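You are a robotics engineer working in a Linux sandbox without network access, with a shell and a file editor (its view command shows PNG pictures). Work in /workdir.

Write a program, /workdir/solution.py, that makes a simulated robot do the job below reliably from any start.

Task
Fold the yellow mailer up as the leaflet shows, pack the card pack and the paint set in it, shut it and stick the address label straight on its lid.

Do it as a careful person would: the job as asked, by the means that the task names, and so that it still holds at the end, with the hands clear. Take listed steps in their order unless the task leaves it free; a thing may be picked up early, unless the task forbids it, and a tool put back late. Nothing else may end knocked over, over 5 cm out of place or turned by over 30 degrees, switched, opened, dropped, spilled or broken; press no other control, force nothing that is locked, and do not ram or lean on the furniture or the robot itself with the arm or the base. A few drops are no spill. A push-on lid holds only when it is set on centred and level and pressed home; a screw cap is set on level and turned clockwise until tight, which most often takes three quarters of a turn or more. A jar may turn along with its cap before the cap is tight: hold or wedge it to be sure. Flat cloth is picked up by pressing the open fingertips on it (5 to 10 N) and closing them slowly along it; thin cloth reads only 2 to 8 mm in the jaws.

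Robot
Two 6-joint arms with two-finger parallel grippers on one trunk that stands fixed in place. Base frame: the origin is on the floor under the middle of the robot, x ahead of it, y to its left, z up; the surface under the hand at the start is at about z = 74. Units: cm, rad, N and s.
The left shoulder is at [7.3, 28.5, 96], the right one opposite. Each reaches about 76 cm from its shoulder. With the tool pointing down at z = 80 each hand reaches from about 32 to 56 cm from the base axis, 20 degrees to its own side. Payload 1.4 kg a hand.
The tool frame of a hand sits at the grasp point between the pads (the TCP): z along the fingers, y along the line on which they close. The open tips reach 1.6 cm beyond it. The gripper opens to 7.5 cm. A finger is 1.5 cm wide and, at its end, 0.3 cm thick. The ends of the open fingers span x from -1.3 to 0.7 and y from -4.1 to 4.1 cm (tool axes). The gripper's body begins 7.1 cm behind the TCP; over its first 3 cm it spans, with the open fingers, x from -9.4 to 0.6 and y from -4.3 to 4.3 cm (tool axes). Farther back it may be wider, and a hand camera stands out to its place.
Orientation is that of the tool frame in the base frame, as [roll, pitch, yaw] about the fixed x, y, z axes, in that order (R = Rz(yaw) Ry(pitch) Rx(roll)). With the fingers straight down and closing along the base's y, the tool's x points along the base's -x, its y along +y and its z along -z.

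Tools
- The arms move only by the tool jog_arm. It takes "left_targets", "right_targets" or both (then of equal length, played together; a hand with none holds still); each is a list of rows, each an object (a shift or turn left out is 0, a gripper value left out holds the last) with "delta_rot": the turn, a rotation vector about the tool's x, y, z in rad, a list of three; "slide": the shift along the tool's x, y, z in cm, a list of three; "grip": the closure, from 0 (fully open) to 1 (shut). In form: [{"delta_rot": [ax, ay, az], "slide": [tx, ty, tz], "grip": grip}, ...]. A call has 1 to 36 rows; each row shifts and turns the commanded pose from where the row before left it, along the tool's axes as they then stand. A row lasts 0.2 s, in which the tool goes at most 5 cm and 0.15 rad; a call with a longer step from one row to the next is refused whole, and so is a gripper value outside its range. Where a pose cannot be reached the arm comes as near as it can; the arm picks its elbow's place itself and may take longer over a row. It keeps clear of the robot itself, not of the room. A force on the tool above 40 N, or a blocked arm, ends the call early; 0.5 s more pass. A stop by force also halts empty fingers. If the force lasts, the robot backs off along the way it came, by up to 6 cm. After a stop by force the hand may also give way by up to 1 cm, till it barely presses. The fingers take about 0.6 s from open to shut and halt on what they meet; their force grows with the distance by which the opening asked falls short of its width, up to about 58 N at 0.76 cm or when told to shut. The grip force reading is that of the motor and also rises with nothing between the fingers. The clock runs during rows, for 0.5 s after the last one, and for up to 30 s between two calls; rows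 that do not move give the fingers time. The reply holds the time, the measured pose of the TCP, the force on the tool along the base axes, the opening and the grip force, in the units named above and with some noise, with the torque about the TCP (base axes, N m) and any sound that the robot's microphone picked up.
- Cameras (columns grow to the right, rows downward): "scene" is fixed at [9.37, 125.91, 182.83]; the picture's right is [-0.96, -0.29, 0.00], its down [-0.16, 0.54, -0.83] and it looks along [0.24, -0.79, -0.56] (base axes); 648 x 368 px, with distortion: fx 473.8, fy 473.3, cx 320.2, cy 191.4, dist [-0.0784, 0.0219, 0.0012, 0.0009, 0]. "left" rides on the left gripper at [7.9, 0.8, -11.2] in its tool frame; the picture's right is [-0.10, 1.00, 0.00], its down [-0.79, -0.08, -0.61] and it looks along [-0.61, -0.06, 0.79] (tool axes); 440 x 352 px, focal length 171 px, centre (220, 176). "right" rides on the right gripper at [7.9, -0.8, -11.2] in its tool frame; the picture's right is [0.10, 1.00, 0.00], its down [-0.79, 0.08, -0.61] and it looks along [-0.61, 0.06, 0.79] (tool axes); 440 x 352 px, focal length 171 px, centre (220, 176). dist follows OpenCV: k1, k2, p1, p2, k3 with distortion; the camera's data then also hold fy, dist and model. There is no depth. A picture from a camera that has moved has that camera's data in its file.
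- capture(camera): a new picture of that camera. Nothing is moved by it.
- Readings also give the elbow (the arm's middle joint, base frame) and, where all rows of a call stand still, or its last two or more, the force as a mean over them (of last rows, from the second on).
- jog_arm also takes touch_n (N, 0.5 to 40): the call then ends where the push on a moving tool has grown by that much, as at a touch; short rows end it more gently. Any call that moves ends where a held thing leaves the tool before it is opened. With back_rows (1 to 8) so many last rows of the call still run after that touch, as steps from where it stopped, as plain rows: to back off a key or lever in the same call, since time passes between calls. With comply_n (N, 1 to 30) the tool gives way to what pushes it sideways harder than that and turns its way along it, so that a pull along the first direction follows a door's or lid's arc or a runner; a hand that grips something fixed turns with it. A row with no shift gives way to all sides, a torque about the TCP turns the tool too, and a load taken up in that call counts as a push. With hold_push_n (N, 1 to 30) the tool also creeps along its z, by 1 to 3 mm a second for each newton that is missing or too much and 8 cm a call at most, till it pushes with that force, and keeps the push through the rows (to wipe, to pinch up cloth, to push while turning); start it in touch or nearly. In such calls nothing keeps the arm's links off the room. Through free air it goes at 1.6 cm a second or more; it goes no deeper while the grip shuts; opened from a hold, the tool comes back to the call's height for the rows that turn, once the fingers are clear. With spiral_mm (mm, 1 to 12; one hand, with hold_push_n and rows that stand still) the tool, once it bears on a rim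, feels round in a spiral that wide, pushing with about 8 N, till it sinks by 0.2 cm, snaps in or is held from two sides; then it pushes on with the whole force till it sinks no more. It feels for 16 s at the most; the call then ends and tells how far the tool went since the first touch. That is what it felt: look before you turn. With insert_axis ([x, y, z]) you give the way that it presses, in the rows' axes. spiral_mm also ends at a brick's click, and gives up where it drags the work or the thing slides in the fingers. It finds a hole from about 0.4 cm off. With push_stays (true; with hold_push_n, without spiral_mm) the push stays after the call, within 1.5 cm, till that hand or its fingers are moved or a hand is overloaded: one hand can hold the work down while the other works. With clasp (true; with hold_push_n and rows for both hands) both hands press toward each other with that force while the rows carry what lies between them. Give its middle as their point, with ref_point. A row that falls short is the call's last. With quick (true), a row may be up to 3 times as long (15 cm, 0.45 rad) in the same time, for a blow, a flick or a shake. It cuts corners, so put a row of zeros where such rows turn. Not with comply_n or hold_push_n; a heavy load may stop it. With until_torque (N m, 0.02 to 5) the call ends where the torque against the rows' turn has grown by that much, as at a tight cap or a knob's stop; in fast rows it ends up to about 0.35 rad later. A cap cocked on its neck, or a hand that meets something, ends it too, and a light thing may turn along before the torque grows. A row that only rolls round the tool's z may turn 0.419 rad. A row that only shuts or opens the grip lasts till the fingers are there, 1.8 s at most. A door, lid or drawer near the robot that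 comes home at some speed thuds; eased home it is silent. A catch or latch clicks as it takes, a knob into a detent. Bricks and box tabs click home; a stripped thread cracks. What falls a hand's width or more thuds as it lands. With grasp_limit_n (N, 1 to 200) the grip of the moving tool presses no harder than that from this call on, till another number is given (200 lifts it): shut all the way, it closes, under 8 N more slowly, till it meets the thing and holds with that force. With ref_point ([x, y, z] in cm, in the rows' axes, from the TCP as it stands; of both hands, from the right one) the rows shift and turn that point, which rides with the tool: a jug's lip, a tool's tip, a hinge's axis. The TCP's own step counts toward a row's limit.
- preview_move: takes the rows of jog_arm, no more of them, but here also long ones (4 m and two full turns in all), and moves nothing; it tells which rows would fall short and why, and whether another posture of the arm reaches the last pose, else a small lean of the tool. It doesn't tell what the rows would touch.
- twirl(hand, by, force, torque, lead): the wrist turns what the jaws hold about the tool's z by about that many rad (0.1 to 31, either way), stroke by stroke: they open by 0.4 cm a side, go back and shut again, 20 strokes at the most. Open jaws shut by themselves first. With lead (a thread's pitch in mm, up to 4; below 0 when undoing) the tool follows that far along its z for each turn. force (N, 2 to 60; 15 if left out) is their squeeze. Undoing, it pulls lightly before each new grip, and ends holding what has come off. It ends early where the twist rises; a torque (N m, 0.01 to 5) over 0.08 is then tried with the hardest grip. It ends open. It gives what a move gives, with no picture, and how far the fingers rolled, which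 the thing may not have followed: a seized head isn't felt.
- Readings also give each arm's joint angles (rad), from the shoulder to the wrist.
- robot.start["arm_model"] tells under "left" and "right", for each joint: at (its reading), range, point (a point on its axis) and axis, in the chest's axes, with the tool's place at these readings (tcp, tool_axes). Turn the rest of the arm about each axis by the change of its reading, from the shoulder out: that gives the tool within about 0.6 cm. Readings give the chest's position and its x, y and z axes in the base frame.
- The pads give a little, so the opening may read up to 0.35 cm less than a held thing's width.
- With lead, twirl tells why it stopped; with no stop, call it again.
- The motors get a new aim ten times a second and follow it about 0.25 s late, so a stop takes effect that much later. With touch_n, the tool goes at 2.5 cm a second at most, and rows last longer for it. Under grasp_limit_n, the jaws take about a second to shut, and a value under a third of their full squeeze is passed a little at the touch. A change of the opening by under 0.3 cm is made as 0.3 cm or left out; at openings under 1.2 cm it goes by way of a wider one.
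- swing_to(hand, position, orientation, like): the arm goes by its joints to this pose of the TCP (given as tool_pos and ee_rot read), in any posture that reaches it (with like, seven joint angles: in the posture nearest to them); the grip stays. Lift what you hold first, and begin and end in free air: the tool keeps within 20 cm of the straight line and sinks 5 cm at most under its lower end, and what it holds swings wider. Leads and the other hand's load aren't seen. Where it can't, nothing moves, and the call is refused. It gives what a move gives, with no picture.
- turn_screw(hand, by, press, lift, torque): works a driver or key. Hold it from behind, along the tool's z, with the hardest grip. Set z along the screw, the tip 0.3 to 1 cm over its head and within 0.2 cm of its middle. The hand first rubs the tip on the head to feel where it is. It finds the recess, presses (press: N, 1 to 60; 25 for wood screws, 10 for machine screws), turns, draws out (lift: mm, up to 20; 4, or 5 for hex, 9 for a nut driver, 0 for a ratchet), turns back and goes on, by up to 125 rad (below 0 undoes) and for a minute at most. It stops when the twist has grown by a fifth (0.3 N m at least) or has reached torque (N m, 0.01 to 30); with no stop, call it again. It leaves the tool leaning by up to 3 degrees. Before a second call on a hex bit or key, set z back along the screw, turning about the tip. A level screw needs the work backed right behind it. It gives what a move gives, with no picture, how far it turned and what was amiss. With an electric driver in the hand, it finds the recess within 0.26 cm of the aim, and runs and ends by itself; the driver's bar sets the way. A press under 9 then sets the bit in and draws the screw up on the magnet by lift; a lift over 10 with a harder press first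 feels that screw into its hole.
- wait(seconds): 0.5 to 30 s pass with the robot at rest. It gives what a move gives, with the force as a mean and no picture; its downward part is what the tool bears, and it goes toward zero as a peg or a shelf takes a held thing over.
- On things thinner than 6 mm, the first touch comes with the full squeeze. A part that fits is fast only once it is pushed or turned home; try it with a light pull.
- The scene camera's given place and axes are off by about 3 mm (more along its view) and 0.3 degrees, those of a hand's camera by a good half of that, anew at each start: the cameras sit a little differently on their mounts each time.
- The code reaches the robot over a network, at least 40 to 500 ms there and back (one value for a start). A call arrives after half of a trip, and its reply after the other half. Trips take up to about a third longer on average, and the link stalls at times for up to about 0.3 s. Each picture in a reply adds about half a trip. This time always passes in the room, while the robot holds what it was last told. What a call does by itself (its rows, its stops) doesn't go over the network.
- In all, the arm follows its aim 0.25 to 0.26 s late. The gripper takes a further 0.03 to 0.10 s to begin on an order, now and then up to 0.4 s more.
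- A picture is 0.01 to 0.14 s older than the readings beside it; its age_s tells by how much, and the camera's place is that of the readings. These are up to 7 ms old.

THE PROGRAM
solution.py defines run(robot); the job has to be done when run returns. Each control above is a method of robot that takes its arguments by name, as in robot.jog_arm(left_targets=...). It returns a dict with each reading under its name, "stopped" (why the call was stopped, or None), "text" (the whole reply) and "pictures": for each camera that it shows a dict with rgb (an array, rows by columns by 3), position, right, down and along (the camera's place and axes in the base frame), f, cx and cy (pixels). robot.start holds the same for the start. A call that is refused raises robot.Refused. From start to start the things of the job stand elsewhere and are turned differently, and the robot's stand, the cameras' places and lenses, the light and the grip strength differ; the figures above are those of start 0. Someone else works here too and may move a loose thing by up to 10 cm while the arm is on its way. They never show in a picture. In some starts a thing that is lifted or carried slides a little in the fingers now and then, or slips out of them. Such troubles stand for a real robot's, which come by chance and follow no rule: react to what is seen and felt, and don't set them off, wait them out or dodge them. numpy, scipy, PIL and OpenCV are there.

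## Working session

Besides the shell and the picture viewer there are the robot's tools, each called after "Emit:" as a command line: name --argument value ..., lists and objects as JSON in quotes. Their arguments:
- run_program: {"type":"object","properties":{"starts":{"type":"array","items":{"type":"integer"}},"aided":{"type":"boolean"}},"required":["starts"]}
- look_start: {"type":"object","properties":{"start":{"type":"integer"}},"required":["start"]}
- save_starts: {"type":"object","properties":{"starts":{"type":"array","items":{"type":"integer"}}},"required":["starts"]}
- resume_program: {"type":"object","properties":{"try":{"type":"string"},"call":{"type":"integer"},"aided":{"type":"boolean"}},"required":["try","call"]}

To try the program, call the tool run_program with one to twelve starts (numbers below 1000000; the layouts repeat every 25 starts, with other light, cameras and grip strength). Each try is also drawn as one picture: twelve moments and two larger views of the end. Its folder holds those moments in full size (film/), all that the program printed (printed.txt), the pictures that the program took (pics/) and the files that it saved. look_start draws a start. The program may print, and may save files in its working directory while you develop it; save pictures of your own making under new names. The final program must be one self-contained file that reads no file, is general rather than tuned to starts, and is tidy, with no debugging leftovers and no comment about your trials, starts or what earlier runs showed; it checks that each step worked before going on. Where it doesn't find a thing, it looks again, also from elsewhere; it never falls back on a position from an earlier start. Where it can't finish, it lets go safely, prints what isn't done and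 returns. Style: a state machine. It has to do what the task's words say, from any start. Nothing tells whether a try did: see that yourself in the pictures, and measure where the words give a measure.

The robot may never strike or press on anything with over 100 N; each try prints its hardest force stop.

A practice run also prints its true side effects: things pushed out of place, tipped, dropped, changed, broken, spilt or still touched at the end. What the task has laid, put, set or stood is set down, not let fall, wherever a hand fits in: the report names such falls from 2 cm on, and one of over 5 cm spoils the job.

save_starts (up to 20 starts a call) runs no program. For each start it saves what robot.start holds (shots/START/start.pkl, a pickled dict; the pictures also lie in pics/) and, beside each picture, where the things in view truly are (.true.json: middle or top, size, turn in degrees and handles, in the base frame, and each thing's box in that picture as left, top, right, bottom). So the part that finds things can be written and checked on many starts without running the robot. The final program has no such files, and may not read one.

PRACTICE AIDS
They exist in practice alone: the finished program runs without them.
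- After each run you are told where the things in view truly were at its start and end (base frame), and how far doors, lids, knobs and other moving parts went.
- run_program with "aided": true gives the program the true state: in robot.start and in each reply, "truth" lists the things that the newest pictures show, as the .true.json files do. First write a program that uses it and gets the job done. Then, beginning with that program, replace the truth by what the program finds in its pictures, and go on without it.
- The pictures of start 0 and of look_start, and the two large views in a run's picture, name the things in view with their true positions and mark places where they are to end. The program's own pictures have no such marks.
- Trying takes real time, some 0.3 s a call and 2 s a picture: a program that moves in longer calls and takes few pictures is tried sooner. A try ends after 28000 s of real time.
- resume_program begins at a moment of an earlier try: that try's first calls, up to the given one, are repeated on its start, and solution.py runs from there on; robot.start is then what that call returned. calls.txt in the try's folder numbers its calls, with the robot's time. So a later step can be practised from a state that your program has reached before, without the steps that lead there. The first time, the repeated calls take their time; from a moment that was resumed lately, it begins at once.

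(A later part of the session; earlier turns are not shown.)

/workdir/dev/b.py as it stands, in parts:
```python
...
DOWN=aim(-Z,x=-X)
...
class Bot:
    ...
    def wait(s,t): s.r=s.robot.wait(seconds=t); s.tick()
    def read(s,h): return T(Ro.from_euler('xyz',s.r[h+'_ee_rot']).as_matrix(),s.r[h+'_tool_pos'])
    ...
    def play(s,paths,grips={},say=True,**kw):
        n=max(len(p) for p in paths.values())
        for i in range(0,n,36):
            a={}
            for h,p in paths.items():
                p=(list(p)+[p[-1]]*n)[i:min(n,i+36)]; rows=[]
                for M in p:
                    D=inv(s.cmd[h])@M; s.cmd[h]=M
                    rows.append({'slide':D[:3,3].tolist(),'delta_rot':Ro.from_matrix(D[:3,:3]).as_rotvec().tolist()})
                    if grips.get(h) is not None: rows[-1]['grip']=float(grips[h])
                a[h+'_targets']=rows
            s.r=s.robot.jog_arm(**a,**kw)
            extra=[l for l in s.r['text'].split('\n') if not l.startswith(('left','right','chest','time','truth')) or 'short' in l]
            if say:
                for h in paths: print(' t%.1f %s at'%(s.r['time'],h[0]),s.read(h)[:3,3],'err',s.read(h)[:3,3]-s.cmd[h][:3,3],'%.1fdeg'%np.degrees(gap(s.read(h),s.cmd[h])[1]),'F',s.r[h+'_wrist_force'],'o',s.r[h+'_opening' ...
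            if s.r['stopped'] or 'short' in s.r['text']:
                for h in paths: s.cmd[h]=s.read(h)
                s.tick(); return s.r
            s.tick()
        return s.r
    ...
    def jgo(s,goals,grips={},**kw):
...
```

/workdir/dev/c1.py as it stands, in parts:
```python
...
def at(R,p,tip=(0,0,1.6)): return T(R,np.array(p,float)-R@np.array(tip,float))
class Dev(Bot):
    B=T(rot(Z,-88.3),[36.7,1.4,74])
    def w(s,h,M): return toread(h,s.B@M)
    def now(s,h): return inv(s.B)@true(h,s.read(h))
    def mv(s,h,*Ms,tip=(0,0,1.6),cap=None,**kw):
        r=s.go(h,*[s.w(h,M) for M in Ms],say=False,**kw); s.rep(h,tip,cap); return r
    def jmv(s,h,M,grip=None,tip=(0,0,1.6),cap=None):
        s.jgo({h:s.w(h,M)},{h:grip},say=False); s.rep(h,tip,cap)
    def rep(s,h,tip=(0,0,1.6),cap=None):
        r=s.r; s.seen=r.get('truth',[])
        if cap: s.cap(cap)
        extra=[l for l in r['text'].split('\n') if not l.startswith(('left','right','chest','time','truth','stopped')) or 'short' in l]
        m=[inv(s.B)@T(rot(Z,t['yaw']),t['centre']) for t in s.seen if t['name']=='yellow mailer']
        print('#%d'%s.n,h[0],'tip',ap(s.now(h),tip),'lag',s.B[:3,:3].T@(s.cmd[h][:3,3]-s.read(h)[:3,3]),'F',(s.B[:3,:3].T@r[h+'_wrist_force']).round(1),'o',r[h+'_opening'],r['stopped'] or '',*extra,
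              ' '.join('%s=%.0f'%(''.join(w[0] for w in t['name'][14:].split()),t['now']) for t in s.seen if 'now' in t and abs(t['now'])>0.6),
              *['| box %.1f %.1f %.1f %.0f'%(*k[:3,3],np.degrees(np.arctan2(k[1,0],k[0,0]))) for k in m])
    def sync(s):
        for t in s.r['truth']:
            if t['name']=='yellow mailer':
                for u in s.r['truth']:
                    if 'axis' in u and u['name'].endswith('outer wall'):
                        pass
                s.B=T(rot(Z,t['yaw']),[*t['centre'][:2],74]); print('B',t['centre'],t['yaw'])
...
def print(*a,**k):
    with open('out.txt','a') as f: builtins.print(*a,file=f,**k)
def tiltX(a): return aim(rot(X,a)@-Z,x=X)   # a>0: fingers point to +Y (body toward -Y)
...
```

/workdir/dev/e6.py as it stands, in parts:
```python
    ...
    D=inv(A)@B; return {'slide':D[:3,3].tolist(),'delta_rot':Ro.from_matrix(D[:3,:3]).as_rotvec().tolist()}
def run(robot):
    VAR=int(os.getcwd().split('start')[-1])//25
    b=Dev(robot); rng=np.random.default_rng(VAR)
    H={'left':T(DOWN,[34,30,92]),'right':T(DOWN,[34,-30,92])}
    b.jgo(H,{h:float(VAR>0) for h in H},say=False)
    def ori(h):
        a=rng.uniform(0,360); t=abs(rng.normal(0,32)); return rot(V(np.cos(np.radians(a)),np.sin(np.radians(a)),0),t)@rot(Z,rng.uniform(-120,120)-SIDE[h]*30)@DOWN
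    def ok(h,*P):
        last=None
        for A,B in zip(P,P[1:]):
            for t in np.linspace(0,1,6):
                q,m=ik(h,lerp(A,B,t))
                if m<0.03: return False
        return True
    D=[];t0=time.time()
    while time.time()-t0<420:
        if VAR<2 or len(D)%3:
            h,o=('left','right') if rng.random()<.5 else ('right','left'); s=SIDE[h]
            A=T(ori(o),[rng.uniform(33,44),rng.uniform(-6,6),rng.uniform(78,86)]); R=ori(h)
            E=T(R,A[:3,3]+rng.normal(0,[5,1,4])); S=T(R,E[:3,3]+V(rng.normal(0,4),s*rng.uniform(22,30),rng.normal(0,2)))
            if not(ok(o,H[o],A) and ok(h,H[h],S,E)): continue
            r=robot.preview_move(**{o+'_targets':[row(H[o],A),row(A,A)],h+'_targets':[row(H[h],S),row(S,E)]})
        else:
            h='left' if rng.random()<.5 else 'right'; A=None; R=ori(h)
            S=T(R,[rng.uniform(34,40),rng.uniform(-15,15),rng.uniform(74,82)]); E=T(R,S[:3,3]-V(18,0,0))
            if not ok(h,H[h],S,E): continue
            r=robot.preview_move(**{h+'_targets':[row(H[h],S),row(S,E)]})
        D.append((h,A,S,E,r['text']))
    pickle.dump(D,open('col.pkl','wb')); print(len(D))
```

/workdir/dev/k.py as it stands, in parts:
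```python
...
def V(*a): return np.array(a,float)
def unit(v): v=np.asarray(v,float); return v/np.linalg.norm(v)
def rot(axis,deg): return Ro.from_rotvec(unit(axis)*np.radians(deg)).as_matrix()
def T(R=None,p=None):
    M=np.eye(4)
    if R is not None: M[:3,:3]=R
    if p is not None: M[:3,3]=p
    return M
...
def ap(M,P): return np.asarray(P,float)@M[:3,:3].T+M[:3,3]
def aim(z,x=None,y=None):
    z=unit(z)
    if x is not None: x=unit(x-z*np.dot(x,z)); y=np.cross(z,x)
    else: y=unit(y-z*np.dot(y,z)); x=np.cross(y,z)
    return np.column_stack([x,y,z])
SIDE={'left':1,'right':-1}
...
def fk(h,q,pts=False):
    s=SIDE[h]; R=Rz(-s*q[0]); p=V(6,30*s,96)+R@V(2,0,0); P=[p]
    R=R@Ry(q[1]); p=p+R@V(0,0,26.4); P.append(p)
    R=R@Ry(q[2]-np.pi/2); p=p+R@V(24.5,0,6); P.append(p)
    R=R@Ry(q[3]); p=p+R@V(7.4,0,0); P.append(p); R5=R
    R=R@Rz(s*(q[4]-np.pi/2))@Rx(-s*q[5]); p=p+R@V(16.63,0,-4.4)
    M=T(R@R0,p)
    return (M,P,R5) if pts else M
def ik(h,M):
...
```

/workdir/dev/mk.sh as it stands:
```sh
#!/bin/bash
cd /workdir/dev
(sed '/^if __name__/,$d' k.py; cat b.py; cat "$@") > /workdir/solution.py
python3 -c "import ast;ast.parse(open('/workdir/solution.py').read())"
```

```bash
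cd /workdir/dev; cat > colfit.py <<'EOF'
from k import *
import pickle,re
from scipy.optimize import least_squares
np.set_printoptions(precision=1,suppress=True,linewidth=160)
def load(ss,kind):
    out=[]
    for s in ss:
        for h,A,S,E,t in pickle.load(open(f'../runs/016_start{s}/col.pkl','rb')):
            m=re.match(h+r' hand would fall short: row 2 \(row 2: the arm would meet '+kind+r'; short by ([\d.]+) cm and 0.0 rad',t)
            if not m or '\n' in t: continue
            M=E.copy(); M[:3,3]+=unit(S[:3,3]-E[:3,3])*float(m.group(1))
            out.append((h,A,M))
    return out
def frames(h,M):
    q=ik(h,M)[0]; M,P,R5=fk(h,q,True); return M,np.array([P[3],P[2],P[2]*.75+P[1]*.25,(P[2]+P[3])/2])
def run(D,tool):
    FA=[frames('left',d[2] if d[0]=='left' else d[1]) for d in D]; FB=[frames('right',d[2] if d[0]=='right' else d[1]) for d in D]
    MA,PA=map(np.array,zip(*FA)); MB,PB=map(np.array,zip(*FB))
    def sph(x,M,P,s):
        t=x[:-4].reshape(-1,4); c=t[:,:3]*[1,s,1]
        return np.concatenate([np.einsum('nij,kj->nki',M[:,:3,:3],c)+M[:,None,:3,3],P],1),np.r_[t[:,3],x[-4:]]
    def f(x,full=False):
        a,r=sph(x,MA,PA,1); b,_=sph(x,MB,PB,-1)
        d=(np.linalg.norm(a[:,:,None]-b[:,None],axis=-1)-r[:,None]-r[None]).reshape(len(a),-1)
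        return d.min(1) if full else np.r_[d.min(1),0.05*(x-x0)]
    x0=np.r_[np.ravel(tool),4.5,4.5,4,4]
    r=least_squares(f,x0,loss='soft_l1',f_scale=.3,max_nfev=60); e=f(r.x,True)
    print(len(D),'pct',np.percentile(e,[1,5,25,50,75,95,99]).round(2)); print(r.x[:-4].reshape(-1,4).round(1).tolist(),r.x[-4:]); return r.x
tool=[[0,0,0,1.5],[-1,0,-3,2.5],[-2.5,0,-6,3.5],[-6.5,0,-6.5,3],[-2,2,-9,3.5],[-2,-2,-9,3.5],[-7,2,-9,3.5],[-7,-2,-9,3.5],[-4.4,0,-13,4.5],[7.9,2,-11.5,3],[7.9,-.5,-11.5,3],[3,0,-12,2.5],[9,.8,-14,2.5]]
run(load([26,51],'the other arm'),tool)
run(load([1],'the other arm'),tool+[[-.3,3.9,0,1.3],[-.3,-3.9,0,1.3],[-2,4.5,-5,2.5],[-2,-4.5,-5,2.5]])
EOF
time python3 colfit.py
```

```text
1457 pct [-2.5 -1.6 -0.5 -0.   0.6  1.8  3.2]
[[10.9, -7.7, 2.5, 1.5], [-5.7, -4.3, -1.8, 1.2], [-1.8, -1.4, -4.7, 1.1], [-7.0, 4.5, 1.1, 1.4], [-0.5, 3.5, -5.8, 1.0], [3.5, -16.1, -14.8, -2.4], [-6.8, 2.7, -14.3, 3.5], [-8.4, -2.6, -7.2, 0.9], [-4.5, 0.4, -13.1, 3.0], [5.5, -1.2, 0.9, 1.0], [25.7, -17.7, -5.1, 2.4], [4.0, 1.1, -12.4, 0.3], [9.5, 3.7, -9.6, 0.8]] [6.7 6.  1.7 4. ]
763 pct [-2.5 -1.6 -0.4  0.   0.4  1.8  2.9]
[[0.2, -0.7, -10.9, 0.4], [1.0, -1.3, -7.0, 0.5], [-4.0, 0.1, -7.6, 0.7], [-9.5, 1.3, -5.5, 1.4], [-0.3, 1.2, -10.5, 0.3], [-2.3, -3.3, -9.5, 0.2], [-9.2, 4.7, -11.3, 1.6], [-10.8, -4.5, -11.5, 1.6], [-6.3, -2.8, -12.1, 0.5], [10.1, -0.1, -10.4, 0.9], [6.3, -1.0, -12.1, 0.7], [4.2, -2.0, -15.8, 0.9], [13.7, 5.1, -9.3, 1.2], [-4.4, 6.6, -1.8, 1.1], [1.2, -6.9, -0.3, 1.7], [0.6, 8.5, -8.0, 1.7], [-2.7, -9.2, -6.6, 1.4]] [ 3.8  6.4 -0.   4. ]
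real	3m0.528s
user	2m38.762s
sys	0m29.759s
```

```bash
cd /workdir/dev; cat > colfit2.py <<'EOF'
exec(open('colfit.py').read().split('def run')[0])
import collections
D=load([26,51],'the other arm')
FA=[frames('left',d[2] if d[0]=='left' else d[1]) for d in D]; FB=[frames('right',d[2] if d[0]=='right' else d[1]) for d in D]
MA,PA=map(np.array,zip(*FA)); MB,PB=map(np.array,zip(*FB))
names=['tip','mid','body','motor','cam','j5','j4','fore']
t=np.array([[0,0,1],[-1.5,0,-3.5],[-4.4,0,-8.5],[-4.4,0,-13],[7.9,0,-11.2]])
a=np.concatenate([np.einsum('nij,kj->nki',MA[:,:3,:3],t)+MA[:,None,:3,3],PA[:,:3]],1)
b=np.concatenate([np.einsum('nij,kj->nki',MB[:,:3,:3],t)+MB[:,None,:3,3],PB[:,:3]],1)
d=np.linalg.norm(a[:,:,None]-b[:,None],axis=-1)
for i in range(8): print(names[i].ljust(6),' '.join('%4.1f/%4.1f'%tuple(np.percentile(np.r_[d[:,i,j],d[:,j,i]],[.2,3])) for j in range(8)))
print(np.percentile(d.reshape(len(d),-1).min(1),[0,5,25,50,75,95,100]))
EOF
python3 colfit2.py
```

```text
tip     1.8/ 4.0  2.6/ 5.3  4.8/ 8.2  8.4/11.4  6.1/ 9.9 11.3/14.1 16.7/20.0 19.4/23.9
mid     2.6/ 5.3  3.5/ 5.6  5.0/ 7.5  7.2/10.0  3.7/ 7.4  9.8/12.3 13.9/17.3 16.1/20.8
body    4.8/ 8.2  5.0/ 7.5  5.4/ 8.0  7.6/ 9.5  1.8/ 5.0  9.4/11.2 11.4/14.5 12.9/17.2
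motor   8.4/11.4  7.2/10.0  7.6/ 9.5  8.9/10.8  3.5/ 5.1 10.6/11.9 10.9/13.4 12.5/15.3
cam     6.1/ 9.9  3.7/ 7.4  1.8/ 5.0  3.5/ 5.1  1.7/ 5.7  4.3/ 6.2  6.9/10.6  8.5/13.5
j5     11.3/14.1  9.8/12.3  9.4/11.2 10.6/11.9  4.3/ 6.2 11.3/12.6 10.7/12.9 12.3/14.3
j4     16.7/20.0 13.9/17.3 11.4/14.5 10.9/13.4  6.9/10.6 10.7/12.9 10.1/12.2  8.3/13.6
fore   19.4/23.9 16.1/20.8 12.9/17.2 12.5/15.3  8.5/13.5 12.3/14.3  8.3/13.6 11.2/17.1
[ 0.3  3.2  5.7  9.  12.  14.1 16.4]
```

```bash
cd /workdir/dev; cat > colfit3.py <<'EOF'
exec(open('colfit.py').read().split('def run')[0])
import os
def fr(h,M):
    q=ik(h,M)[0]; M,P,R5=fk(h,q,True); s=SIDE[h]
    e=R5@Y*s; f=unit(P[2]-P[1])
    return M,np.array([P[3],P[3]+3*R5@Z,P[3]-3*R5@Z,P[2],P[2]+3*e,P[2]-3*e,P[2]-5*f,P[2]-10*f,P[2]-15*f,(P[2]+P[3])/2,(P[2]+P[3])/2+4*R5@Z,(P[2]+P[3])/2-4*R5@Z])
names='j5 j5up j5dn j4 j4+ j4- f5 f10 f15 l5 l5up l5dn'.split()
for ss in ([26,51],[1]):
    D=load(ss,'the other arm')
    FA=[fr('left',d[2] if d[0]=='left' else d[1]) for d in D]; FB=[fr('right',d[2] if d[0]=='right' else d[1]) for d in D]
    MA,PA=map(np.array,zip(*FA)); MB,PB=map(np.array,zip(*FB))
    t=np.array([[0,0,.5],[-1.5,0,-3],[-3.5,0,-6],[-7,0,-6],[-1.5,2,-9],[-1.5,-2,-9],[-7.3,2,-9],[-7.3,-2,-9],[-4.4,0,-13],[7.9,0,-11.2],[2,0,-12],[0,3.9,0],[0,-3.9,0],[-2,4.5,-5],[-2,-4.5,-5]])
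    a=np.concatenate([np.einsum('nij,kj->nki',MA[:,:3,:3],t)+MA[:,None,:3,3],PA],1)
    b=np.concatenate([np.einsum('nij,kj->nki',MB[:,:3,:3],t)+MB[:,None,:3,3],PB],1)
    d=np.linalg.norm(a[:,:,None]-b[:,None],axis=-1)
    g=lambda r:(d-r[:,None]-r[None]).reshape(len(d),-1)
    r=np.r_[[2.]*len(t),[3.]*len(names)]
    for tau in (1,.5,.2,.05):
        f=lambda r:-tau*np.log(np.exp(-(g(r)-g(r).min(1)[:,None])/tau).sum(1))+g(r).min(1)
        r=least_squares(f,r,loss='soft_l1',f_scale=.3,bounds=(-3,9),max_nfev=15).x
    print(np.percentile(g(r).min(1),[1,5,25,50,75,95,99]).round(2))
    cnt=np.bincount(np.r_[np.divmod(g(r).argmin(1),len(r))],minlength=len(r))
    print([(str(n),round(x,1),int(c)) for n,x,c in zip(list(t)+names,r.tolist(),cnt)])
EOF
export OPENBLAS_NUM_THREADS=1; time python3 colfit3.py
```

```text
[-1.8 -1.2 -0.5 -0.   0.5  2.2  3.4]
[('[0.  0.  0.5]', -0.2, 4), ('[-1.5  0.  -3. ]', 0.4, 17), ('[-3.5  0.  -6. ]', 0.8, 10), ('[-7.  0. -6.]', 0.9, 31), ('[-1.5  2.  -9. ]', 0.6, 11), ('[-1.5 -2.  -9. ]', -0.7, 0), ('[-7.3  2.  -9. ]', 1.5, 105), ('[-7.3 -2.  -9. ]', 1.5, 86), ('[ -4.4   0.  -13. ]', 2.9, 14), ('[  7.9   0.  -11.2]', 0.7, 239), ('[  2.   0. -12.]', 0.3, 5), ('[0.  3.9 0. ]', 1.1, 45), ('[ 0.  -3.9  0. ]', 1.1, 46), ('[-2.   4.5 -5. ]', 0.7, 41), ('[-2.  -4.5 -5. ]', 0.9, 70), ('j5', -0.9, 0), ('j5up', 5.3, 1534), ('j5dn', 3.4, 34), ('j4', 1.9, 0), ('j4+', -1.7, 0), ('j4-', 3.5, 272), ('f5', 5.0, 34), ('f10', -2.8, 0), ('f15', 3.0, 10), ('l5', -3.0, 0), ('l5up', 4.1, 306), ('l5dn', 0.9, 0)]
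[-1.7 -1.3 -0.5 -0.   0.5  2.5  3.9]
[('[0.  0.  0.5]', -0.8, 1), ('[-1.5  0.  -3. ]', -1.1, 0), ('[-3.5  0.  -6. ]', -3.0, 0), ('[-7.  0. -6.]', -1.2, 0), ('[-1.5  2.  -9. ]', 1.7, 20), ('[-1.5 -2.  -9. ]', 0.2, 4), ('[-7.3  2.  -9. ]', 2.1, 95), ('[-7.3 -2.  -9. ]', 1.6, 54), ('[ -4.4   0.  -13. ]', 0.9, 0), ('[  7.9   0.  -11.2]', 0.7, 139), ('[  2.   0. -12.]', -3.0, 0), ('[0.  3.9 0. ]', 1.7, 54), ('[ 0.  -3.9  0. ]', 0.6, 24), ('[-2.   4.5 -5. ]', -0.1, 7), ('[-2.  -4.5 -5. ]', 1.4, 56), ('j5', -3.0, 0), ('j5up', 5.4, 744), ('j5dn', 3.6, 10), ('j4', -3.0, 0), ('j4+', -3.0, 0), ('j4-', 3.5, 149), ('f5', 4.8, 11), ('f10', -3.0, 0), ('f15', 3.8, 2), ('l5', -3.0, 0), ('l5up', 4.1, 156), ('l5dn', -1.2, 0)]
real	0m22.369s
user	0m22.147s
sys	0m0.120s
```

```bash
cd /workdir/dev; python3 - <<'EOF'
s=open('b.py').read()
s=s.replace("if grips.get(h) is not None: rows[-1]['grip']=float(grips[h])","g=grips.get(h)\n                    if g is not None: rows[-1]['grip']=float(g if np.isscalar(g) else g[min(len(g)-1,i+len(rows)-1)])")
open('b.py','w').write(s)
s=open('c1.py').read()
s=s.replace("class Dev(Bot):","""class Short(Exception): pass
HS=np.array([[0,0,.5,1.2],[-1.5,0,-3,2],[-3.5,0,-6,3],[-7,0,-6,2.5],[-1.8,2,-9,2.8],[-1.8,-2,-9,2.8],[-7,2,-9,2.8],[-7,-2,-9,2.8],[-4.4,0,-13,4],[7.9,0,-11.2,2.8],[2,0,-12,2],[0,3.9,0,1.2],[0,-3.9,0,1.2],[-2,4.5,-5,1.8],[-2,-4.5,-5,1.8]])
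def spheres(h,M):
    M,P,R5=fk(h,ik(h,M)[0],True); f=unit(P[2]-P[1]); u=R5@Z; e=R5@Y*SIDE[h]
    return np.r_[ap(M,HS[:,:3]),[P[3]+3*u,P[3]-3*u,P[2]-3*e,P[2],P[2]-5*f,P[2]-12*f,(P[2]+P[3])/2+4*u]],np.r_[HS[:,3],5.8,4,4,4.5,5,4.2,4.5]
def clear(L,R):
    a,r=spheres('left',L); b,_=spheres('right',R); return (np.linalg.norm(a[:,None]-b,axis=-1)-r[:,None]-r).min()
class Dev(Bot):""")
s=s.replace("    def sync(s):","""        if 'short' in r['text']: raise Short()
    def seq(s,h,Ms,grip=None,tip=(0,0,1.6),cap=None,**kw):
        s.play({h:[s.w(h,M) for M in Ms]},{h:grip},say=False,**kw); s.rep(h,tip,cap)
    def sync(s):""")
s=s.replace("print('#%d'%s.n,h[0],'tip',ap(s.now(h),tip)","tip=V(tip[0],np.sign(tip[1])*r[h+'_opening']/2,tip[2])\n        print('#%d'%s.n,h[0],'tip',ap(s.now(h),tip)")
s+="""
def run(robot):
    try: main(robot)
    except Short: pass
"""
open('c1.py','w').write(s)
EOF
cat > e7.py <<'EOF'
def wall(th,r=3.,x=4.5,dz=0,side=0):
    d=V(0,-np.cos(np.radians(th)),np.sin(np.radians(th)))
    return T(aim(-d,x=X)@rot(Y,side),V(x,-5.91,.15+dz)+r*d)
def main(robot):
    b=Dev(robot,('012_start1',12)); h='right'
    inn=V(0,-3.75,1.6)
    b.mv(h,at(tiltX(-20),[5,-5.5,2],inn),at(tiltX(0),[5,-5.1,3],inn),tip=inn)
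    for k in range(2):
        b.mv(h,at(tiltX(0),[5,-4.9,-1.2],inn),tip=inn,v=1)
        w=[5.5,4.8][k]; i2=V(0,-w/2,1.6)
        ws=np.linspace(7.5,w-.8,5)
        b.seq(h,[at(tiltX(0),[5,-5.2,-1.2],[0,-max(w,a)/2,1.6]) for a in ws],grip=1-ws/7.5,tip=inn,grasp_limit_n=6)
        b.mv(h,at(tiltX(0),[5,-5.2,-1.2],i2),grip=1,tip=inn)
        for a in (-20,-38): b.mv(h,at(tiltX(a),[5,-5.4,-1.2],i2),tip=inn,w=.08)
        ws=np.linspace(w,7.5,4)
        b.seq(h,[at(tiltX(-38),[5,-5.4,-.3],[0,-a/2,1.6]) for a in ws],grip=1-ws/7.5,tip=inn)
        b.mv(h,at(tiltX(0),[5,-5.1,1],inn),tip=inn)
    b.mv(h,at(tiltX(0),[5,-4.9,-1.2],inn),tip=inn,v=1,cap='right')
    ws=np.linspace(7.5,0,12)
    b.seq(h,[at(tiltX(0),[5,-5.4,-1.2],[0,-a/2,1.6]) for a in ws],grip=1-ws/7.5,tip=inn,grasp_limit_n=10)
    b.mv(h,wall(90,3.5,5),grip=.6); b.mv(h,wall(90,3.5,5),grip=.1);  b.wait(1); b.rep(h)
    sd=-30*np.sign((wall(90)[:3,:3]@rot(Y,30)@Z)[0])
    b.mv(h,wall(80,3.5,5,side=sd));b.mv(h,wall(80,3.5,5,side=sd),grip=1,grasp_limit_n=30); last=80
    for th in (90,105,120,135):
        b.mv(h,*[wall(a,3.5,5,side=sd) for a in np.arange(last,th+1,5)],grip=1)
        b.mv(h,wall(th,3.5,5,side=sd),grip=.1); b.wait(1); b.rep(h)
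        b.mv(h,wall(th-15,3.5,5,side=sd)); b.mv(h,wall(th-15,3.5,5,side=sd),grip=1); last=th-15
EOF
./mk.sh c1.py e7.py
```

```text
(no output)
```

Emit:
resume_program --try "012_start1" --call 12 --aided true

```text
start 1: the program ran to its end; ended at 102 s after 43 calls; force stops 0; side effects: none; picture: runs/017_start1/film.png
truly, at the start (base frame, cm): yellow mailer middle [36.7, 1.4, 74.1], turned -88.0 degrees; card pack middle [44.5, -31.8, 76.0], turned -172.0 degrees; yellow mailer inside top [37.1, 1.4, 74.3], turned -88.0 degrees; paint set middle [45.1, -41.8, 76.0], turned -179.0 degrees; address label middle [42.7, 30.3, 81.5], turned -73.0 degrees; yellow mailer left front ear middle [27.6, 12.8, 74.1], turned to -0.0 degrees (shut 90.0, open 0.0); yellow mailer left outer wall middle [36.4, 13.8, 74.1], turned to -0.0 degrees (shut 90.0, open 0.0); yellow mailer left wall top middle [36.3, 17.2, 74.1], turned to 0.0 degrees (shut 90.0, open 0.0); yellow mailer front wall middle [27.8, 1.2, 74.1], turned to 0.0 degrees (shut 90.0, open 0.0); yellow mailer left inner wall middle [36.2, 20.5, 74.1], turned to 0.0 degrees (shut 90.0, open 0.0); yellow mailer left back ear middle [45.2, 13.3, 74.1], turned to 0.0 degrees (shut 90.0, open 0.0); yellow mailer back wall middle [45.7, 1.7, 74.1], turned to -0.0 degrees (shut 90.0, open 0.0); yellow mailer right inner wall middle [37.2, -17.7, 74.1], turned to 0.0 degrees (shut 90.0, open 0.0); yellow mailer right wall top middle [37.1, -14.3, 74.1], turned to 0.0 degrees (shut 90.0, open 0.0); yellow mailer right front ear middle [28.2, -10.4, 74.1], turned to -0.0 degrees (shut 90.0, open 0.0); yellow mailer right outer wall middle [37.1, -11.0, 74.1], turned to -0.0 degrees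 (shut 90.0, open 0.0)
truly, at the end (base frame, cm): yellow mailer middle [47.8, 2.6, 74.2], turned -83.0 degrees; card pack middle [44.5, -31.8, 76.0], turned -172.0 degrees; yellow mailer inside top [48.2, 2.6, 74.3], turned -83.0 degrees; paint set middle [45.1, -41.8, 76.0], turned -179.0 degrees; address label middle [42.7, 30.3, 81.5], turned -73.0 degrees; yellow mailer front wall middle [39.2, 1.5, 75.3], turned to 23.6 degrees (shut 90.0, open 0.0); yellow mailer right front ear middle [40.6, -10.0, 75.3], turned to 0.0 degrees (shut 90.0, open 0.0); yellow mailer left front ear middle [37.9, 13.1, 75.3], turned to -0.0 degrees (shut 90.0, open 0.0); yellow mailer right outer wall middle [49.2, -9.8, 74.2], turned to 0.1 degrees (shut 90.0, open 0.0); yellow mailer right wall top middle [49.6, -13.1, 74.2], turned to -0.0 degrees (shut 90.0, open 0.0); yellow mailer right inner wall middle [50.0, -16.4, 74.2], turned to -0.0 degrees (shut 90.0, open 0.0); yellow mailer left outer wall middle [46.3, 14.9, 74.2], turned to 0.0 degrees (shut 90.0, open 0.0); yellow mailer back wall middle [56.7, 3.6, 74.2], turned to -0.3 degrees (shut 90.0, open 0.0); label feeder middle [46.3, 31.5, 77.7], turned -73.0 degrees; yellow mailer right back ear middle [57.9, -7.9, 74.2], turned to 0.0 degrees (shut 90.0, open 0.0); yellow mailer left wall top middle [45.9, 18.2, 74.2], turned to -0.0 degrees (shut 90.0, open 0.0)
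truly, parts that move: yellow mailer left front ear turns from 90 (shut) to 0 (open) degrees: -0 at the start, -0 to -0 on the way, -0 at the end; yellow mailer left outer wall turns from 90 (shut) to 0 (open) degrees: -0 at the start, -0 to 0.2 on the way, 0 at the end; yellow mailer left wall top turns from 90 (shut) to 0 (open) degrees: 0 at the start, 0 to 0 on the way, -0 at the end; yellow mailer front wall turns from 90 (shut) to 0 (open) degrees: 0 at the start, 0 to 68.2 on the way, 23.6 at the end; yellow mailer left inner wall turns from 90 (shut) to 0 (open) degrees: 0 at the start, 0 to 0 on the way, -0 at the end; yellow mailer left back ear turns from 90 (shut) to 0 (open) degrees: 0 at the start, 0 to 0 on the way, 0 at the end; yellow mailer back wall turns from 90 (shut) to 0 (open) degrees: -0 at the start, -1.2 to -0 on the way, -0.3 at the end; yellow mailer right inner wall turns from 90 (shut) to 0 (open) degrees: 0 at the start, 0 to 0 on the way, -0 at the end
```

```bash
cd /workdir; cut -c1-190 runs/017_start1/out.txt
```

```text
#13 r tip [ 5.   -5.17  2.67] lag [-0.01  0.04  0.3 ] F [-2.6  2.7 -1.3] o 7.45  fw=16 | box 0.0 0.0 0.2 0
#14 r tip [ 4.82 -4.94 -0.03] lag [ 0.14  0.   -1.17] F [ 1.6 -2.7  5.8] o 7.43  fw=16 | box 0.0 0.0 0.1 0
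#15 r tip [ 4.81 -5.76  0.09] lag [ 0.17  0.47 -1.31] F [ 0.3 -3.1  7.1] o 5.35  fw=18 | box -0.1 0.5 0.2 0
#16 r tip [ 4.81 -5.76  0.09] lag [ 0.17  0.46 -1.31] F [ 0.7 -2.9  8.2] o 5.33  fw=18 | box -0.1 0.5 0.2 0
#17 r tip [ 4.84 -5.84  0.29] lag [ 0.14  0.36 -1.46] F [ 2.  -2.1  4.3] o 5.33  fw=38 | box -0.1 0.5 0.1 0
#18 r tip [ 4.82 -5.71  0.46] lag [ 0.17  0.24 -1.61] F [ 0.1 -2.   4.7] o 5.33  fw=56 | box -0.1 0.5 0.1 0
#19 r tip [ 4.81 -5.53  0.34] lag [ 0.18  0.06 -0.65] F [-2.3  3.2  2.8] o 7.43  fw=24 | box -0.1 0.5 0.2 0
#20 r tip [ 5.16 -5.22  0.61] lag [-0.16  0.09  0.35] F [-1.9  2.  -1.1] o 7.46  fw=24 | box 0.0 0.5 0.2 0
#21 r tip [ 4.62 -4.84 -0.02] lag [ 0.32 -0.11 -1.18] F [ 0.4 -1.4  4.8] o 7.43  fw=24 | box 0.0 0.5 0.1 0
#22 r tip [ 4.68 -5.21 -0.02] lag [ 0.29  0.32 -1.2 ] F [ 1.2 -2.5  4.8] o 5.45  fw=25 | box -0.1 0.6 0.1 0
#23 r tip [ 4.68 -5.2  -0.02] lag [ 0.29  0.31 -1.2 ] F [ 0.8 -4.   5.5] o 5.45  fw=25 | box -0.1 0.6 0.1 0
#24 r tip [ 4.7  -5.46  0.24] lag [ 0.28  0.24 -1.5 ] F [ 2.4 -1.5  4.7] o 5.17  fw=45 | box -0.1 0.7 0.1 0
#25 r tip [ 4.68 -5.36  0.35] lag [ 0.3   0.12 -1.67] F [ 2.7 -4.4  5.8] o 5.17  fw=63 | box -0.1 0.7 0.1 0
#26 r tip [ 4.62 -5.39  0.33] lag [ 0.34 -0.02 -0.64] F [-2.1  4.6  3.1] o 7.49  fw=29 | box 0.0 0.7 0.2 0
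#27 r tip [ 5.03 -5.14  0.58] lag [-0.02  0.02  0.38] F [-2.6  2.4 -0.8] o 7.5  fw=29 | box 0.0 0.7 0.2 0
#29 r tip [ 4.69 -4.71 -0.03] lag [ 0.27 -0.21 -1.17] F [ 0.7 -1.6  5.9] o 7.48  fw=29 | box 0.0 0.7 0.1 0
#30 r tip [ 4.78 -3.69  0.27] lag [ 0.22  0.57 -1.49] F [ 1.8 -4.4  7.9] o 4.61  fw=34 | box 0.2 2.6 0.1 -1
#31 r tip [ 5.16 -6.23  1.65] lag [-0.14  0.31  0.41] F [-2.2  1.8 -1.1] o 3.19  fw=29 | box 0.3 3.3 0.2 0
#32 r tip [ 5.22 -6.27  1.66] lag [-0.2   0.35  0.4 ] F [-0.6  0.3 -0.6] o 6.79  fw=29 | box 0.3 3.3 0.2 0
#33 r tip [ 5.21 -6.26  1.67] lag [-0.19  0.34  0.39] F [-0.6 -1.5 -1.1] o 6.79  fw=29 | box 0.3 3.3 0.2 0
#34 r tip [ 4.24 -6.35  1.92] lag [0.   0.06 0.3 ] F [-1.   1.1 -1.6] o 6.79  fw=29 | box 0.3 3.3 0.2 0
#35 r tip [ 3.46 -5.47  2.93] lag [ 0.69 -0.76 -0.7 ] F [ 1.7 -1.4  4.1] o 1.23  fw=43 | box -0.2 4.3 0.2 -1
#36 r tip [ 3.16 -3.77  4.34] lag [ 0.94 -2.04 -2.09] F [ 4.8 -3.8 13.1] o 0.6  fw=68 | box -0.4 4.4 0.1 -2
#37 r tip [ 4.26 -5.4   2.47] lag [-0.06 -0.49 -0.21] F [0.1 0.2 0.9] o 6.75  fw=33 | box -0.3 5.8 0.1 0
#38 r tip [ 4.26 -5.41  2.47] lag [-0.06 -0.48 -0.21] F [0.  0.5 0. ] o 6.75  fw=33 | box -0.3 5.8 0.1 0
#39 r tip [ 4.43 -6.5   2.03] lag [-0.22  0.01  0.16] F [-1.1  1.5 -0.8] o 6.75  fw=33 | box -0.3 5.8 0.1 0
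#40 r tip [ 4.28 -6.44  2.11] lag [0. 0. 0.] F [ 0.2  0.6 -1.8] o 0.0 stopped in row 1 (right hand): the held thing left the tool; the commanded pose is now the measured one fw=24 | box -0.4
#41 r tip [ 4.1  -5.59  2.44] lag [ 0.09  0.23 -0.25] F [ 1.1 -3.   0.1] o 0.0  fw=24 | box -0.5 6.0 0.2 0
#42 r tip [ 4.37 -6.45  2.57] lag [-0.17  1.04 -0.36] F [ 0.3 -2.3  2.7] o 6.73  fw=17 | box -0.6 8.7 0.2 1
#43 r tip [ 4.37 -6.45  2.57] lag [-0.17  1.04 -0.36] F [ 0.1 -1.4  1. ] o 6.73  fw=17 | box -0.6 8.7 0.2 1
#44 r tip [ 4.34 -6.42  2.06] lag [-0.13  0.48  0.21] F [-0.9  1.8 -0.5] o 6.73  fw=24 | box -0.6 8.7 0.2 1
#45 r tip [ 4.32 -6.21  2.02] lag [-0.11  0.29  0.24] F [-1.   0.8 -0.5] o 0.0  fw=24 | box -0.6 8.7 0.2 1
#46 r tip [ 4.16 -4.89  2.24] lag [ 0.05  0.05 -0.27] F [ 0.5 -3.   1. ] o 0.0  fw=24 | box -0.6 8.7 0.2 1
#47 r tip [ 4.32 -5.49  2.49] lag [-0.11  0.62 -0.5 ] F [-0.6 -0.9  0.6] o 6.71  fw=16 | box -0.7 10.1 0.2 3
#48 r tip [ 4.32 -5.49  2.49] lag [-0.11  0.62 -0.5 ] F [-0.3 -0.3  1. ] o 6.71  fw=16 | box -0.7 10.1 0.2 3
#49 r tip [ 4.29 -5.36  1.96] lag [-0.09 -0.01  0.24] F [-0.6  3.2 -1.3] o 6.72  fw=24 | box -0.7 10.1 0.2 3
#50 r tip [ 4.4  -5.48  1.9 ] lag [-0.2   0.11  0.3 ] F [ 0.3  1.1 -0.8] o 0.0  fw=24 | box -0.7 10.1 0.2 3
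#51 r tip [ 4.22 -4.29  1.82] lag [-0.01 -0.12 -0.2 ] F [ 1.7 -5.3  1.8] o 0.0  fw=24 | box -0.7 10.1 0.2 3
#52 r tip [ 4.34 -5.21  2.78] lag [-0.15  0.76 -1.1 ] F [ 0.6 -3.6  2.2] o 6.73  fw=12 bw=-1 | box -0.9 11.1 0.3 5
#53 r tip [ 4.34 -5.2   2.78] lag [-0.15  0.75 -1.1 ] F [ 0.1 -2.3  3.7] o 6.73  fw=12 bw=-1 | box -0.9 11.1 0.3 5
#54 r tip [ 4.25 -5.8   2.12] lag [-0.06  0.9  -0.09] F [-0.7  1.8  1.2] o 6.73  fw=24 | box -0.9 11.1 0.2 5
#55 r tip [ 4.19 -5.    1.63] lag [0.02 0.14 0.36] F [-0.4  1.8 -1.5] o 0.0  fw=24 | box -0.9 11.1 0.2 5
```

```bash
cd /workdir/dev; cat > e8.py <<'EOF'
def main(robot):
    b=Dev(robot,('017_start1',27)); h='right'; b.sync()
    out=V(0,3.75,1.6); R=tiltX(8)
    RL=aim([0.9,0.15,-1],x=V(-.3,-1,0)); H=at(RL,[-6,1,-1.8])
    def P(th,r): return V(6,-5.91-r*np.cos(np.radians(th)),.15+r*np.sin(np.radians(th)))
    print('clear',[round(clear(b.w('left',H),b.w(h,at(R,P(t,4.5),out))),1) for t in (30,90,150)],ik('left',b.w('left',H)))
    b.mv('left',b.now('left')@T(None,[0,0,0]))
    b.jgo({'left':T(DOWN,[32,22,95])},{'left':1},say=False)
    b.jmv('left',at(RL,[-6,1,7])); b.mv('left',H,v=1.5)
    b.mv(h,at(R,[6,-12,.8],out),tip=out)
    b.mv(h,*[at(R,P(t,6.04)+V(0,.5,-2.2),out) for t in range(30,81,10)],tip=out,v=1)
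    last=80
    for th in (90,110,130,150,170):
        b.mv(h,*[at(R,P(t,4.3),out) for t in range(last,th+1,10)],tip=out,v=1)
        if th in(110,):
            b.mv(h,*[at(R,P(t,4.3),out) for t in range(th,th-71,-10)],tip=out,v=1.5); 
            b.mv(h,*[at(R,P(t,4.3),out) for t in range(th-70,th+1,10)],tip=out,v=1.5); b.wait(20); b.rep(h)
        b.mv(h,*[at(R,P(t,4.3),out) for t in range(th,th-81,-10)],tip=out,v=1.5); last=th-70
    b.wait(30); b.rep(h,cap='scene')
EOF
./mk.sh c1.py e8.py
```

```text
(no output)
```

Emit:
resume_program --try "017_start1" --call 27 --aided true

```text
start 1: the program ran to its end; ended at 141 s after 21 calls; force stops 0; side effects: parcel is still touched; picture: runs/018_start1/film.png
truly, at the start (base frame, cm): yellow mailer middle [36.7, 1.4, 74.1], turned -88.0 degrees; card pack middle [44.5, -31.8, 76.0], turned -172.0 degrees; yellow mailer inside top [37.1, 1.4, 74.3], turned -88.0 degrees; paint set middle [45.1, -41.8, 76.0], turned -179.0 degrees; address label middle [42.7, 30.3, 81.5], turned -73.0 degrees; yellow mailer left front ear middle [27.6, 12.8, 74.1], turned to -0.0 degrees (shut 90.0, open 0.0); yellow mailer left outer wall middle [36.4, 13.8, 74.1], turned to -0.0 degrees (shut 90.0, open 0.0); yellow mailer left wall top middle [36.3, 17.2, 74.1], turned to 0.0 degrees (shut 90.0, open 0.0); yellow mailer front wall middle [27.8, 1.2, 74.1], turned to 0.0 degrees (shut 90.0, open 0.0); yellow mailer left inner wall middle [36.2, 20.5, 74.1], turned to 0.0 degrees (shut 90.0, open 0.0); yellow mailer left back ear middle [45.2, 13.3, 74.1], turned to 0.0 degrees (shut 90.0, open 0.0); yellow mailer back wall middle [45.7, 1.7, 74.1], turned to -0.0 degrees (shut 90.0, open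 0.0); yellow mailer right inner wall middle [37.2, -17.7, 74.1], turned to 0.0 degrees (shut 90.0, open 0.0); yellow mailer right wall top middle [37.1, -14.3, 74.1], turned to 0.0 degrees (shut 90.0, open 0.0); yellow mailer right front ear middle [28.2, -10.4, 74.1], turned to -0.0 degrees (shut 90.0, open 0.0); yellow mailer right outer wall middle [37.1, -11.0, 74.1], turned to -0.0 degrees (shut 90.0, open 0.0)
truly, at the end (base frame, cm): yellow mailer middle [39.0, 0.4, 74.1], turned -81.0 degrees; card pack middle [44.5, -31.8, 76.0], turned -172.0 degrees; yellow mailer inside top [39.4, 0.4, 74.3], turned -81.0 degrees; paint set middle [45.1, -41.8, 76.0], turned -179.0 degrees; address label middle [42.7, 30.3, 81.5], turned -73.0 degrees; yellow mailer left outer wall middle [37.1, 12.6, 74.2], turned to 0.0 degrees (shut 90.0, open 0.0); yellow mailer front wall middle [30.4, -1.0, 75.3], turned to 23.2 degrees (shut 90.0, open 0.0); yellow mailer left back ear middle [45.9, 13.2, 74.2], turned to 0.0 degrees (shut 90.0, open 0.0); yellow mailer left wall top middle [36.6, 16.0, 74.2], turned to -0.0 degrees (shut 90.0, open 0.0); yellow mailer right front ear middle [32.3, -12.4, 75.3], turned to -0.0 degrees (shut 90.0, open 0.0); yellow mailer back wall middle [47.9, 1.7, 74.1], turned to 0.0 degrees (shut 90.0, open 0.0); yellow mailer right outer wall middle [40.9, -11.9, 74.2], turned to 0.0 degrees (shut 90.0, open 0.0); yellow mailer left front ear middle [28.7, 10.5, 75.3], turned to -0.0 degrees (shut 90.0, open 0.0); yellow mailer left inner wall middle [36.0, 19.2, 74.2], turned to -0.0 degrees (shut 90.0, open 0.0); yellow mailer right back ear middle [49.5, -9.7, 74.2], turned to 0.0 degrees (shut 90.0, open 0.0); yellow mailer right inner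 wall middle [42.0, -18.5, 74.2], turned to -0.0 degrees (shut 90.0, open 0.0)
truly, parts that move: yellow mailer left front ear turns from 90 (shut) to 0 (open) degrees: -0 at the start, -0 to -0 on the way, -0 at the end; yellow mailer left outer wall turns from 90 (shut) to 0 (open) degrees: -0 at the start, -0 to 0.1 on the way, 0 at the end; yellow mailer left wall top turns from 90 (shut) to 0 (open) degrees: 0 at the start, 0 to 0 on the way, -0 at the end; yellow mailer front wall turns from 90 (shut) to 0 (open) degrees: 0 at the start, 0 to 63.3 on the way, 23.2 at the end; yellow mailer left inner wall turns from 90 (shut) to 0 (open) degrees: 0 at the start, 0 to 0 on the way, -0 at the end; yellow mailer left back ear turns from 90 (shut) to 0 (open) degrees: 0 at the start, 0 to 0 on the way, 0 at the end; yellow mailer back wall turns from 90 (shut) to 0 (open) degrees: -0 at the start, -0 to -0 on the way, 0 at the end; yellow mailer right inner wall turns from 90 (shut) to 0 (open) degrees: 0 at the start, 0 to 0 on the way, -0 at the end
```

```bash
cd /workdir; cut -c1-190 runs/018_start1/out.txt
```

```text
B [37.4, 1.4, 74.2] -88.0
clear [np.float64(6.1), np.float64(5.5), np.float64(3.1)] (array([ 0.32,  0.79,  2.05, -0.09,  0.96,  0.23]), np.float64(0.927005898557272))
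#28 l tip [-23.32  -4.79  21.78] lag [-0.07 -0.01  0.03] F [-0.8 -1.3 -0.4] o 7.5  fw=29 | box 0.0 0.0 0.2 0
#30 l tip [-6.14  1.37  7.39] lag [ 0.14 -0.36 -0.38] F [0.4 2.3 0.1] o 0.0  fw=29 | box 0.0 0.0 0.2 0
#31 l tip [-4.96  1.84  0.52] lag [-1.01 -0.87 -2.21] F [-2.1 -2.3  8. ] o 0.0  fw=29 | box 0.7 0.3 0.1 0
#32 r tip [  6.03 -12.01   0.56] lag [-0.02 -0.02  0.3 ] F [-2.6  3.3 -2.3] o 7.5  fw=29 | box 0.7 0.3 0.1 0
#33 r tip [ 6.99 -8.12  3.79] lag [-0.92  1.57  0.32] F [ 3.1 -3.1 -0.4] o 7.5  fw=47 | box 1.0 1.4 0.1 6
#34 r tip [ 7.03 -7.54  4.35] lag [-0.95  1.53  0.32] F [ 3.5 -3.6 -0.3] o 7.5  fw=50 | box 1.1 1.6 0.2 7
#35 r tip [ 5.83 -9.91  1.45] lag [ 0.13 -0.23 -0.57] F [-1.3  0.8  1. ] o 7.5  fw=27 | box 1.1 1.6 0.1 7
#36 r tip [ 5.88 -4.55  4.45] lag [ 0.11  0.12 -0.29] F [ 3.1 -2.7  0.9] o 7.5  fw=27 | box 1.1 1.6 0.1 7
#37 r tip [ 6.01 -9.22  2.84] lag [ 0.01 -0.01  0.12] F [-2.3  1.9 -1.1] o 7.5  fw=27 | box 1.1 1.6 0.1 7
#38 r tip [ 5.82 -4.47  4.53] lag [ 0.17  0.04 -0.37] F [ 2.4 -3.6  0.2] o 7.5  fw=27 | box 1.1 1.6 0.1 7
#39 r tip [ 5.8  -0.67  5.05] lag [ 0.19 -0.05 -0.35] F [ 1.7 -0.2 -0.3] o 7.5  fw=27 | box 1.1 1.6 0.1 7
#40 r tip [ 5.99 -9.6   2.17] lag [ 0.02 -0.05  0.16] F [-0.4  0.8  0.4] o 7.5  fw=23 | box 1.1 1.6 0.1 7
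#41 r tip [ 5.93 -3.27  3.72] lag [ 0.06  0.13 -0.29] F [ 2.7 -2.8  0.1] o 7.5  fw=23 | box 1.1 1.6 0.1 7
#42 r tip [ 6.08 -8.77  3.22] lag [-0.04  0.06  0.29] F [-0.7  0.5 -1. ] o 7.5  fw=23 | box 1.1 1.6 0.1 7
#43 r tip [ 5.94 -2.53  2.59] lag [ 0.06  0.34 -0.28] F [ 1.5 -2.4  0.4] o 7.5  fw=23 | box 1.1 1.6 0.1 7
#44 r tip [ 6.06 -7.49  3.83] lag [-0.04  0.09  0.41] F [-1.4  1.7  0.1] o 7.5  fw=23 | box 1.1 1.6 0.1 7
#45 r tip [ 5.95 -1.78  1.17] lag [ 0.05  0.1  -0.27] F [ 1.3 -2.2  1.4] o 7.5  fw=23 | box 1.1 1.6 0.1 7
#46 r tip [ 6.04 -5.96  4.17] lag [-0.02  0.03  0.32] F [-2.2  2.6 -0.6] o 7.5  fw=23 | box 1.1 1.6 0.1 7
#48 r tip [ 6.04 -2.3   4.69] lag [-0.03  0.09  0.28] F [-1.   1.4 -0.3] o 7.5  fw=23 | box 1.1 1.6 0.1 7
```

```bash
cd /workdir/dev; cat > stiff.py <<'EOF'
from k import *
import pickle,glob
np.set_printoptions(precision=2,suppress=True,linewidth=160)
def jac(h,q):
    M=fk(h,q); J=np.zeros((6,6))
    for i in range(6):
        N=fk(h,q+1e-5*np.eye(6)[i]); J[:3,i]=(N[:3,3]-M[:3,3])/1e-5/100; J[3:,i]=Ro.from_matrix(N[:3,:3]@M[:3,:3].T).as_rotvec()/1e-5
    return J
for h in SIDE:
    A=[];B=[]
    for f in glob.glob('../runs/01[2-8]*/states.pkl'):
        for k,(cmd,r) in pickle.load(open(f,'rb')).items():
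            if 'short' in r['text'] or r['stopped'] or h+'_joint angles' not in r: continue
            q=np.delete(r[h+'_joint angles'],2); M=T(Ro.from_euler('xyz',r[h+'_ee_rot']).as_matrix(),r[h+'_tool_pos']); d=ik(h,cmd[h])[0]-q
            if abs(d).max()>.2 or abs(d).max()<.003: continue
            A.append(d); B.append(-jac(h,q).T@np.r_[r[h+'_wrist_force'],r[h+'_ft_torque']])
    A=np.array(A);B=np.array(B)
    for i in range(6):
        c=np.polyfit(A[:,i],B[:,i],1); print(h,i,len(A),'K %.1f off %.2f rms %.2f  range %.3f %.3f'%(*c,np.std(B[:,i]-np.polyval(c,A[:,i])),A[:,i].min(),A[:,i].max()))
EOF
python3 stiff.py
```

```text
left 0 252 K 52.0 off 0.12 rms 0.21  range -0.009 0.008
left 1 252 K 62.7 off -0.04 rms 0.33  range -0.018 0.053
left 2 252 K 37.4 off 0.42 rms 0.26  range -0.008 0.015
left 3 252 K 11.2 off 0.14 rms 0.26  range -0.056 0.050
left 4 252 K 12.9 off 0.03 rms 0.10  range -0.011 0.061
left 5 252 K 4.8 off -0.02 rms 0.04  range -0.021 0.010
right 0 234 K 20.6 off -0.15 rms 0.38  range -0.111 0.022
right 1 234 K 35.7 off 0.26 rms 0.69  range -0.047 0.060
right 2 234 K 8.9 off 0.02 rms 0.71  range -0.114 0.052
right 3 234 K 15.1 off -0.05 rms 0.56  range -0.094 0.055
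right 4 234 K 5.0 off -0.00 rms 0.15  range -0.033 0.112
right 5 234 K 4.5 off -0.04 rms 0.10  range -0.120 0.020
```

```bash
cd /workdir/dev; python3 - <<'EOF'
s=open('stiff.py').read().split("for h in SIDE:")[0]
exec(s)
from scipy.optimize import least_squares
import matplotlib
EOF
python3 - <<'EOF'
import os; os.chdir('/workdir/dev')
exec(open('stiff.py').read().split("for h in SIDE:")[0])
from scipy.optimize import least_squares
import cv2
im=np.full((560,1500,3),255,np.uint8)
for j,h in enumerate(SIDE):
    A=[];B=[]
    for f in glob.glob('../runs/0[01][0-9]*/states.pkl'):
        if '014' in f or '016' in f: continue
        for k,(cmd,r) in pickle.load(open(f,'rb')).items():
            if 'short' in r['text'] or r['stopped'] or h+'_joint angles' not in r: continue
            q=np.delete(r[h+'_joint angles'],2); d=ik(h,cmd[h])[0]-q
            A.append(d); B.append(-jac(h,q).T@np.r_[r[h+'_wrist_force'],r[h+'_ft_torque']])
    A=np.array(A);B=np.array(B)
    for i in range(6):
        ok=(abs(A[:,i])>.002)&(abs(A[:,i])<.15)
        r=least_squares(lambda c:c[0]*A[ok,i]+c[1]-B[ok,i],[40,0],loss='cauchy',f_scale=.05); print(h,i,r.x,np.median(abs(r.fun)))
        sy=[30,30,30,80,80,200][i]
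        for a,b in zip(A[:,i],B[:,i]): cv2.circle(im,(int(125+250*i+a*1200),int(140+280*j-b*sy)),1,(0,0,0),-1)
cv2.imwrite('../v/a.png',im)
EOF
```

```text
left 0 [50.55  0.15] 0.15551932930343323
left 1 [72.68 -0.2 ] 0.16341501461292784
left 2 [48.13  0.53] 0.15274754817479763
left 3 [ 8.49 -0.27] 0.09326314211677192
left 4 [11.46  0.1 ] 0.046124910569907876
left 5 [9.63 0.02] 0.023674058119241774
right 0 [27.41 -0.11] 0.2485426427060035
right 1 [26.41  0.14] 0.3483295867490631
right 2 [17.34 -0.07] 0.4491989461114192
right 3 [14.77 -0.05] 0.36781287447786126
right 4 [ 1.93 -0.03] 0.08519658541895753
right 5 [ 8.83 -0.01] 0.05037525784907391Traceback (most recent call last):
  File "<stdin>", line 4, in <module>
ModuleNotFoundError: No module named 'matplotlib'
```

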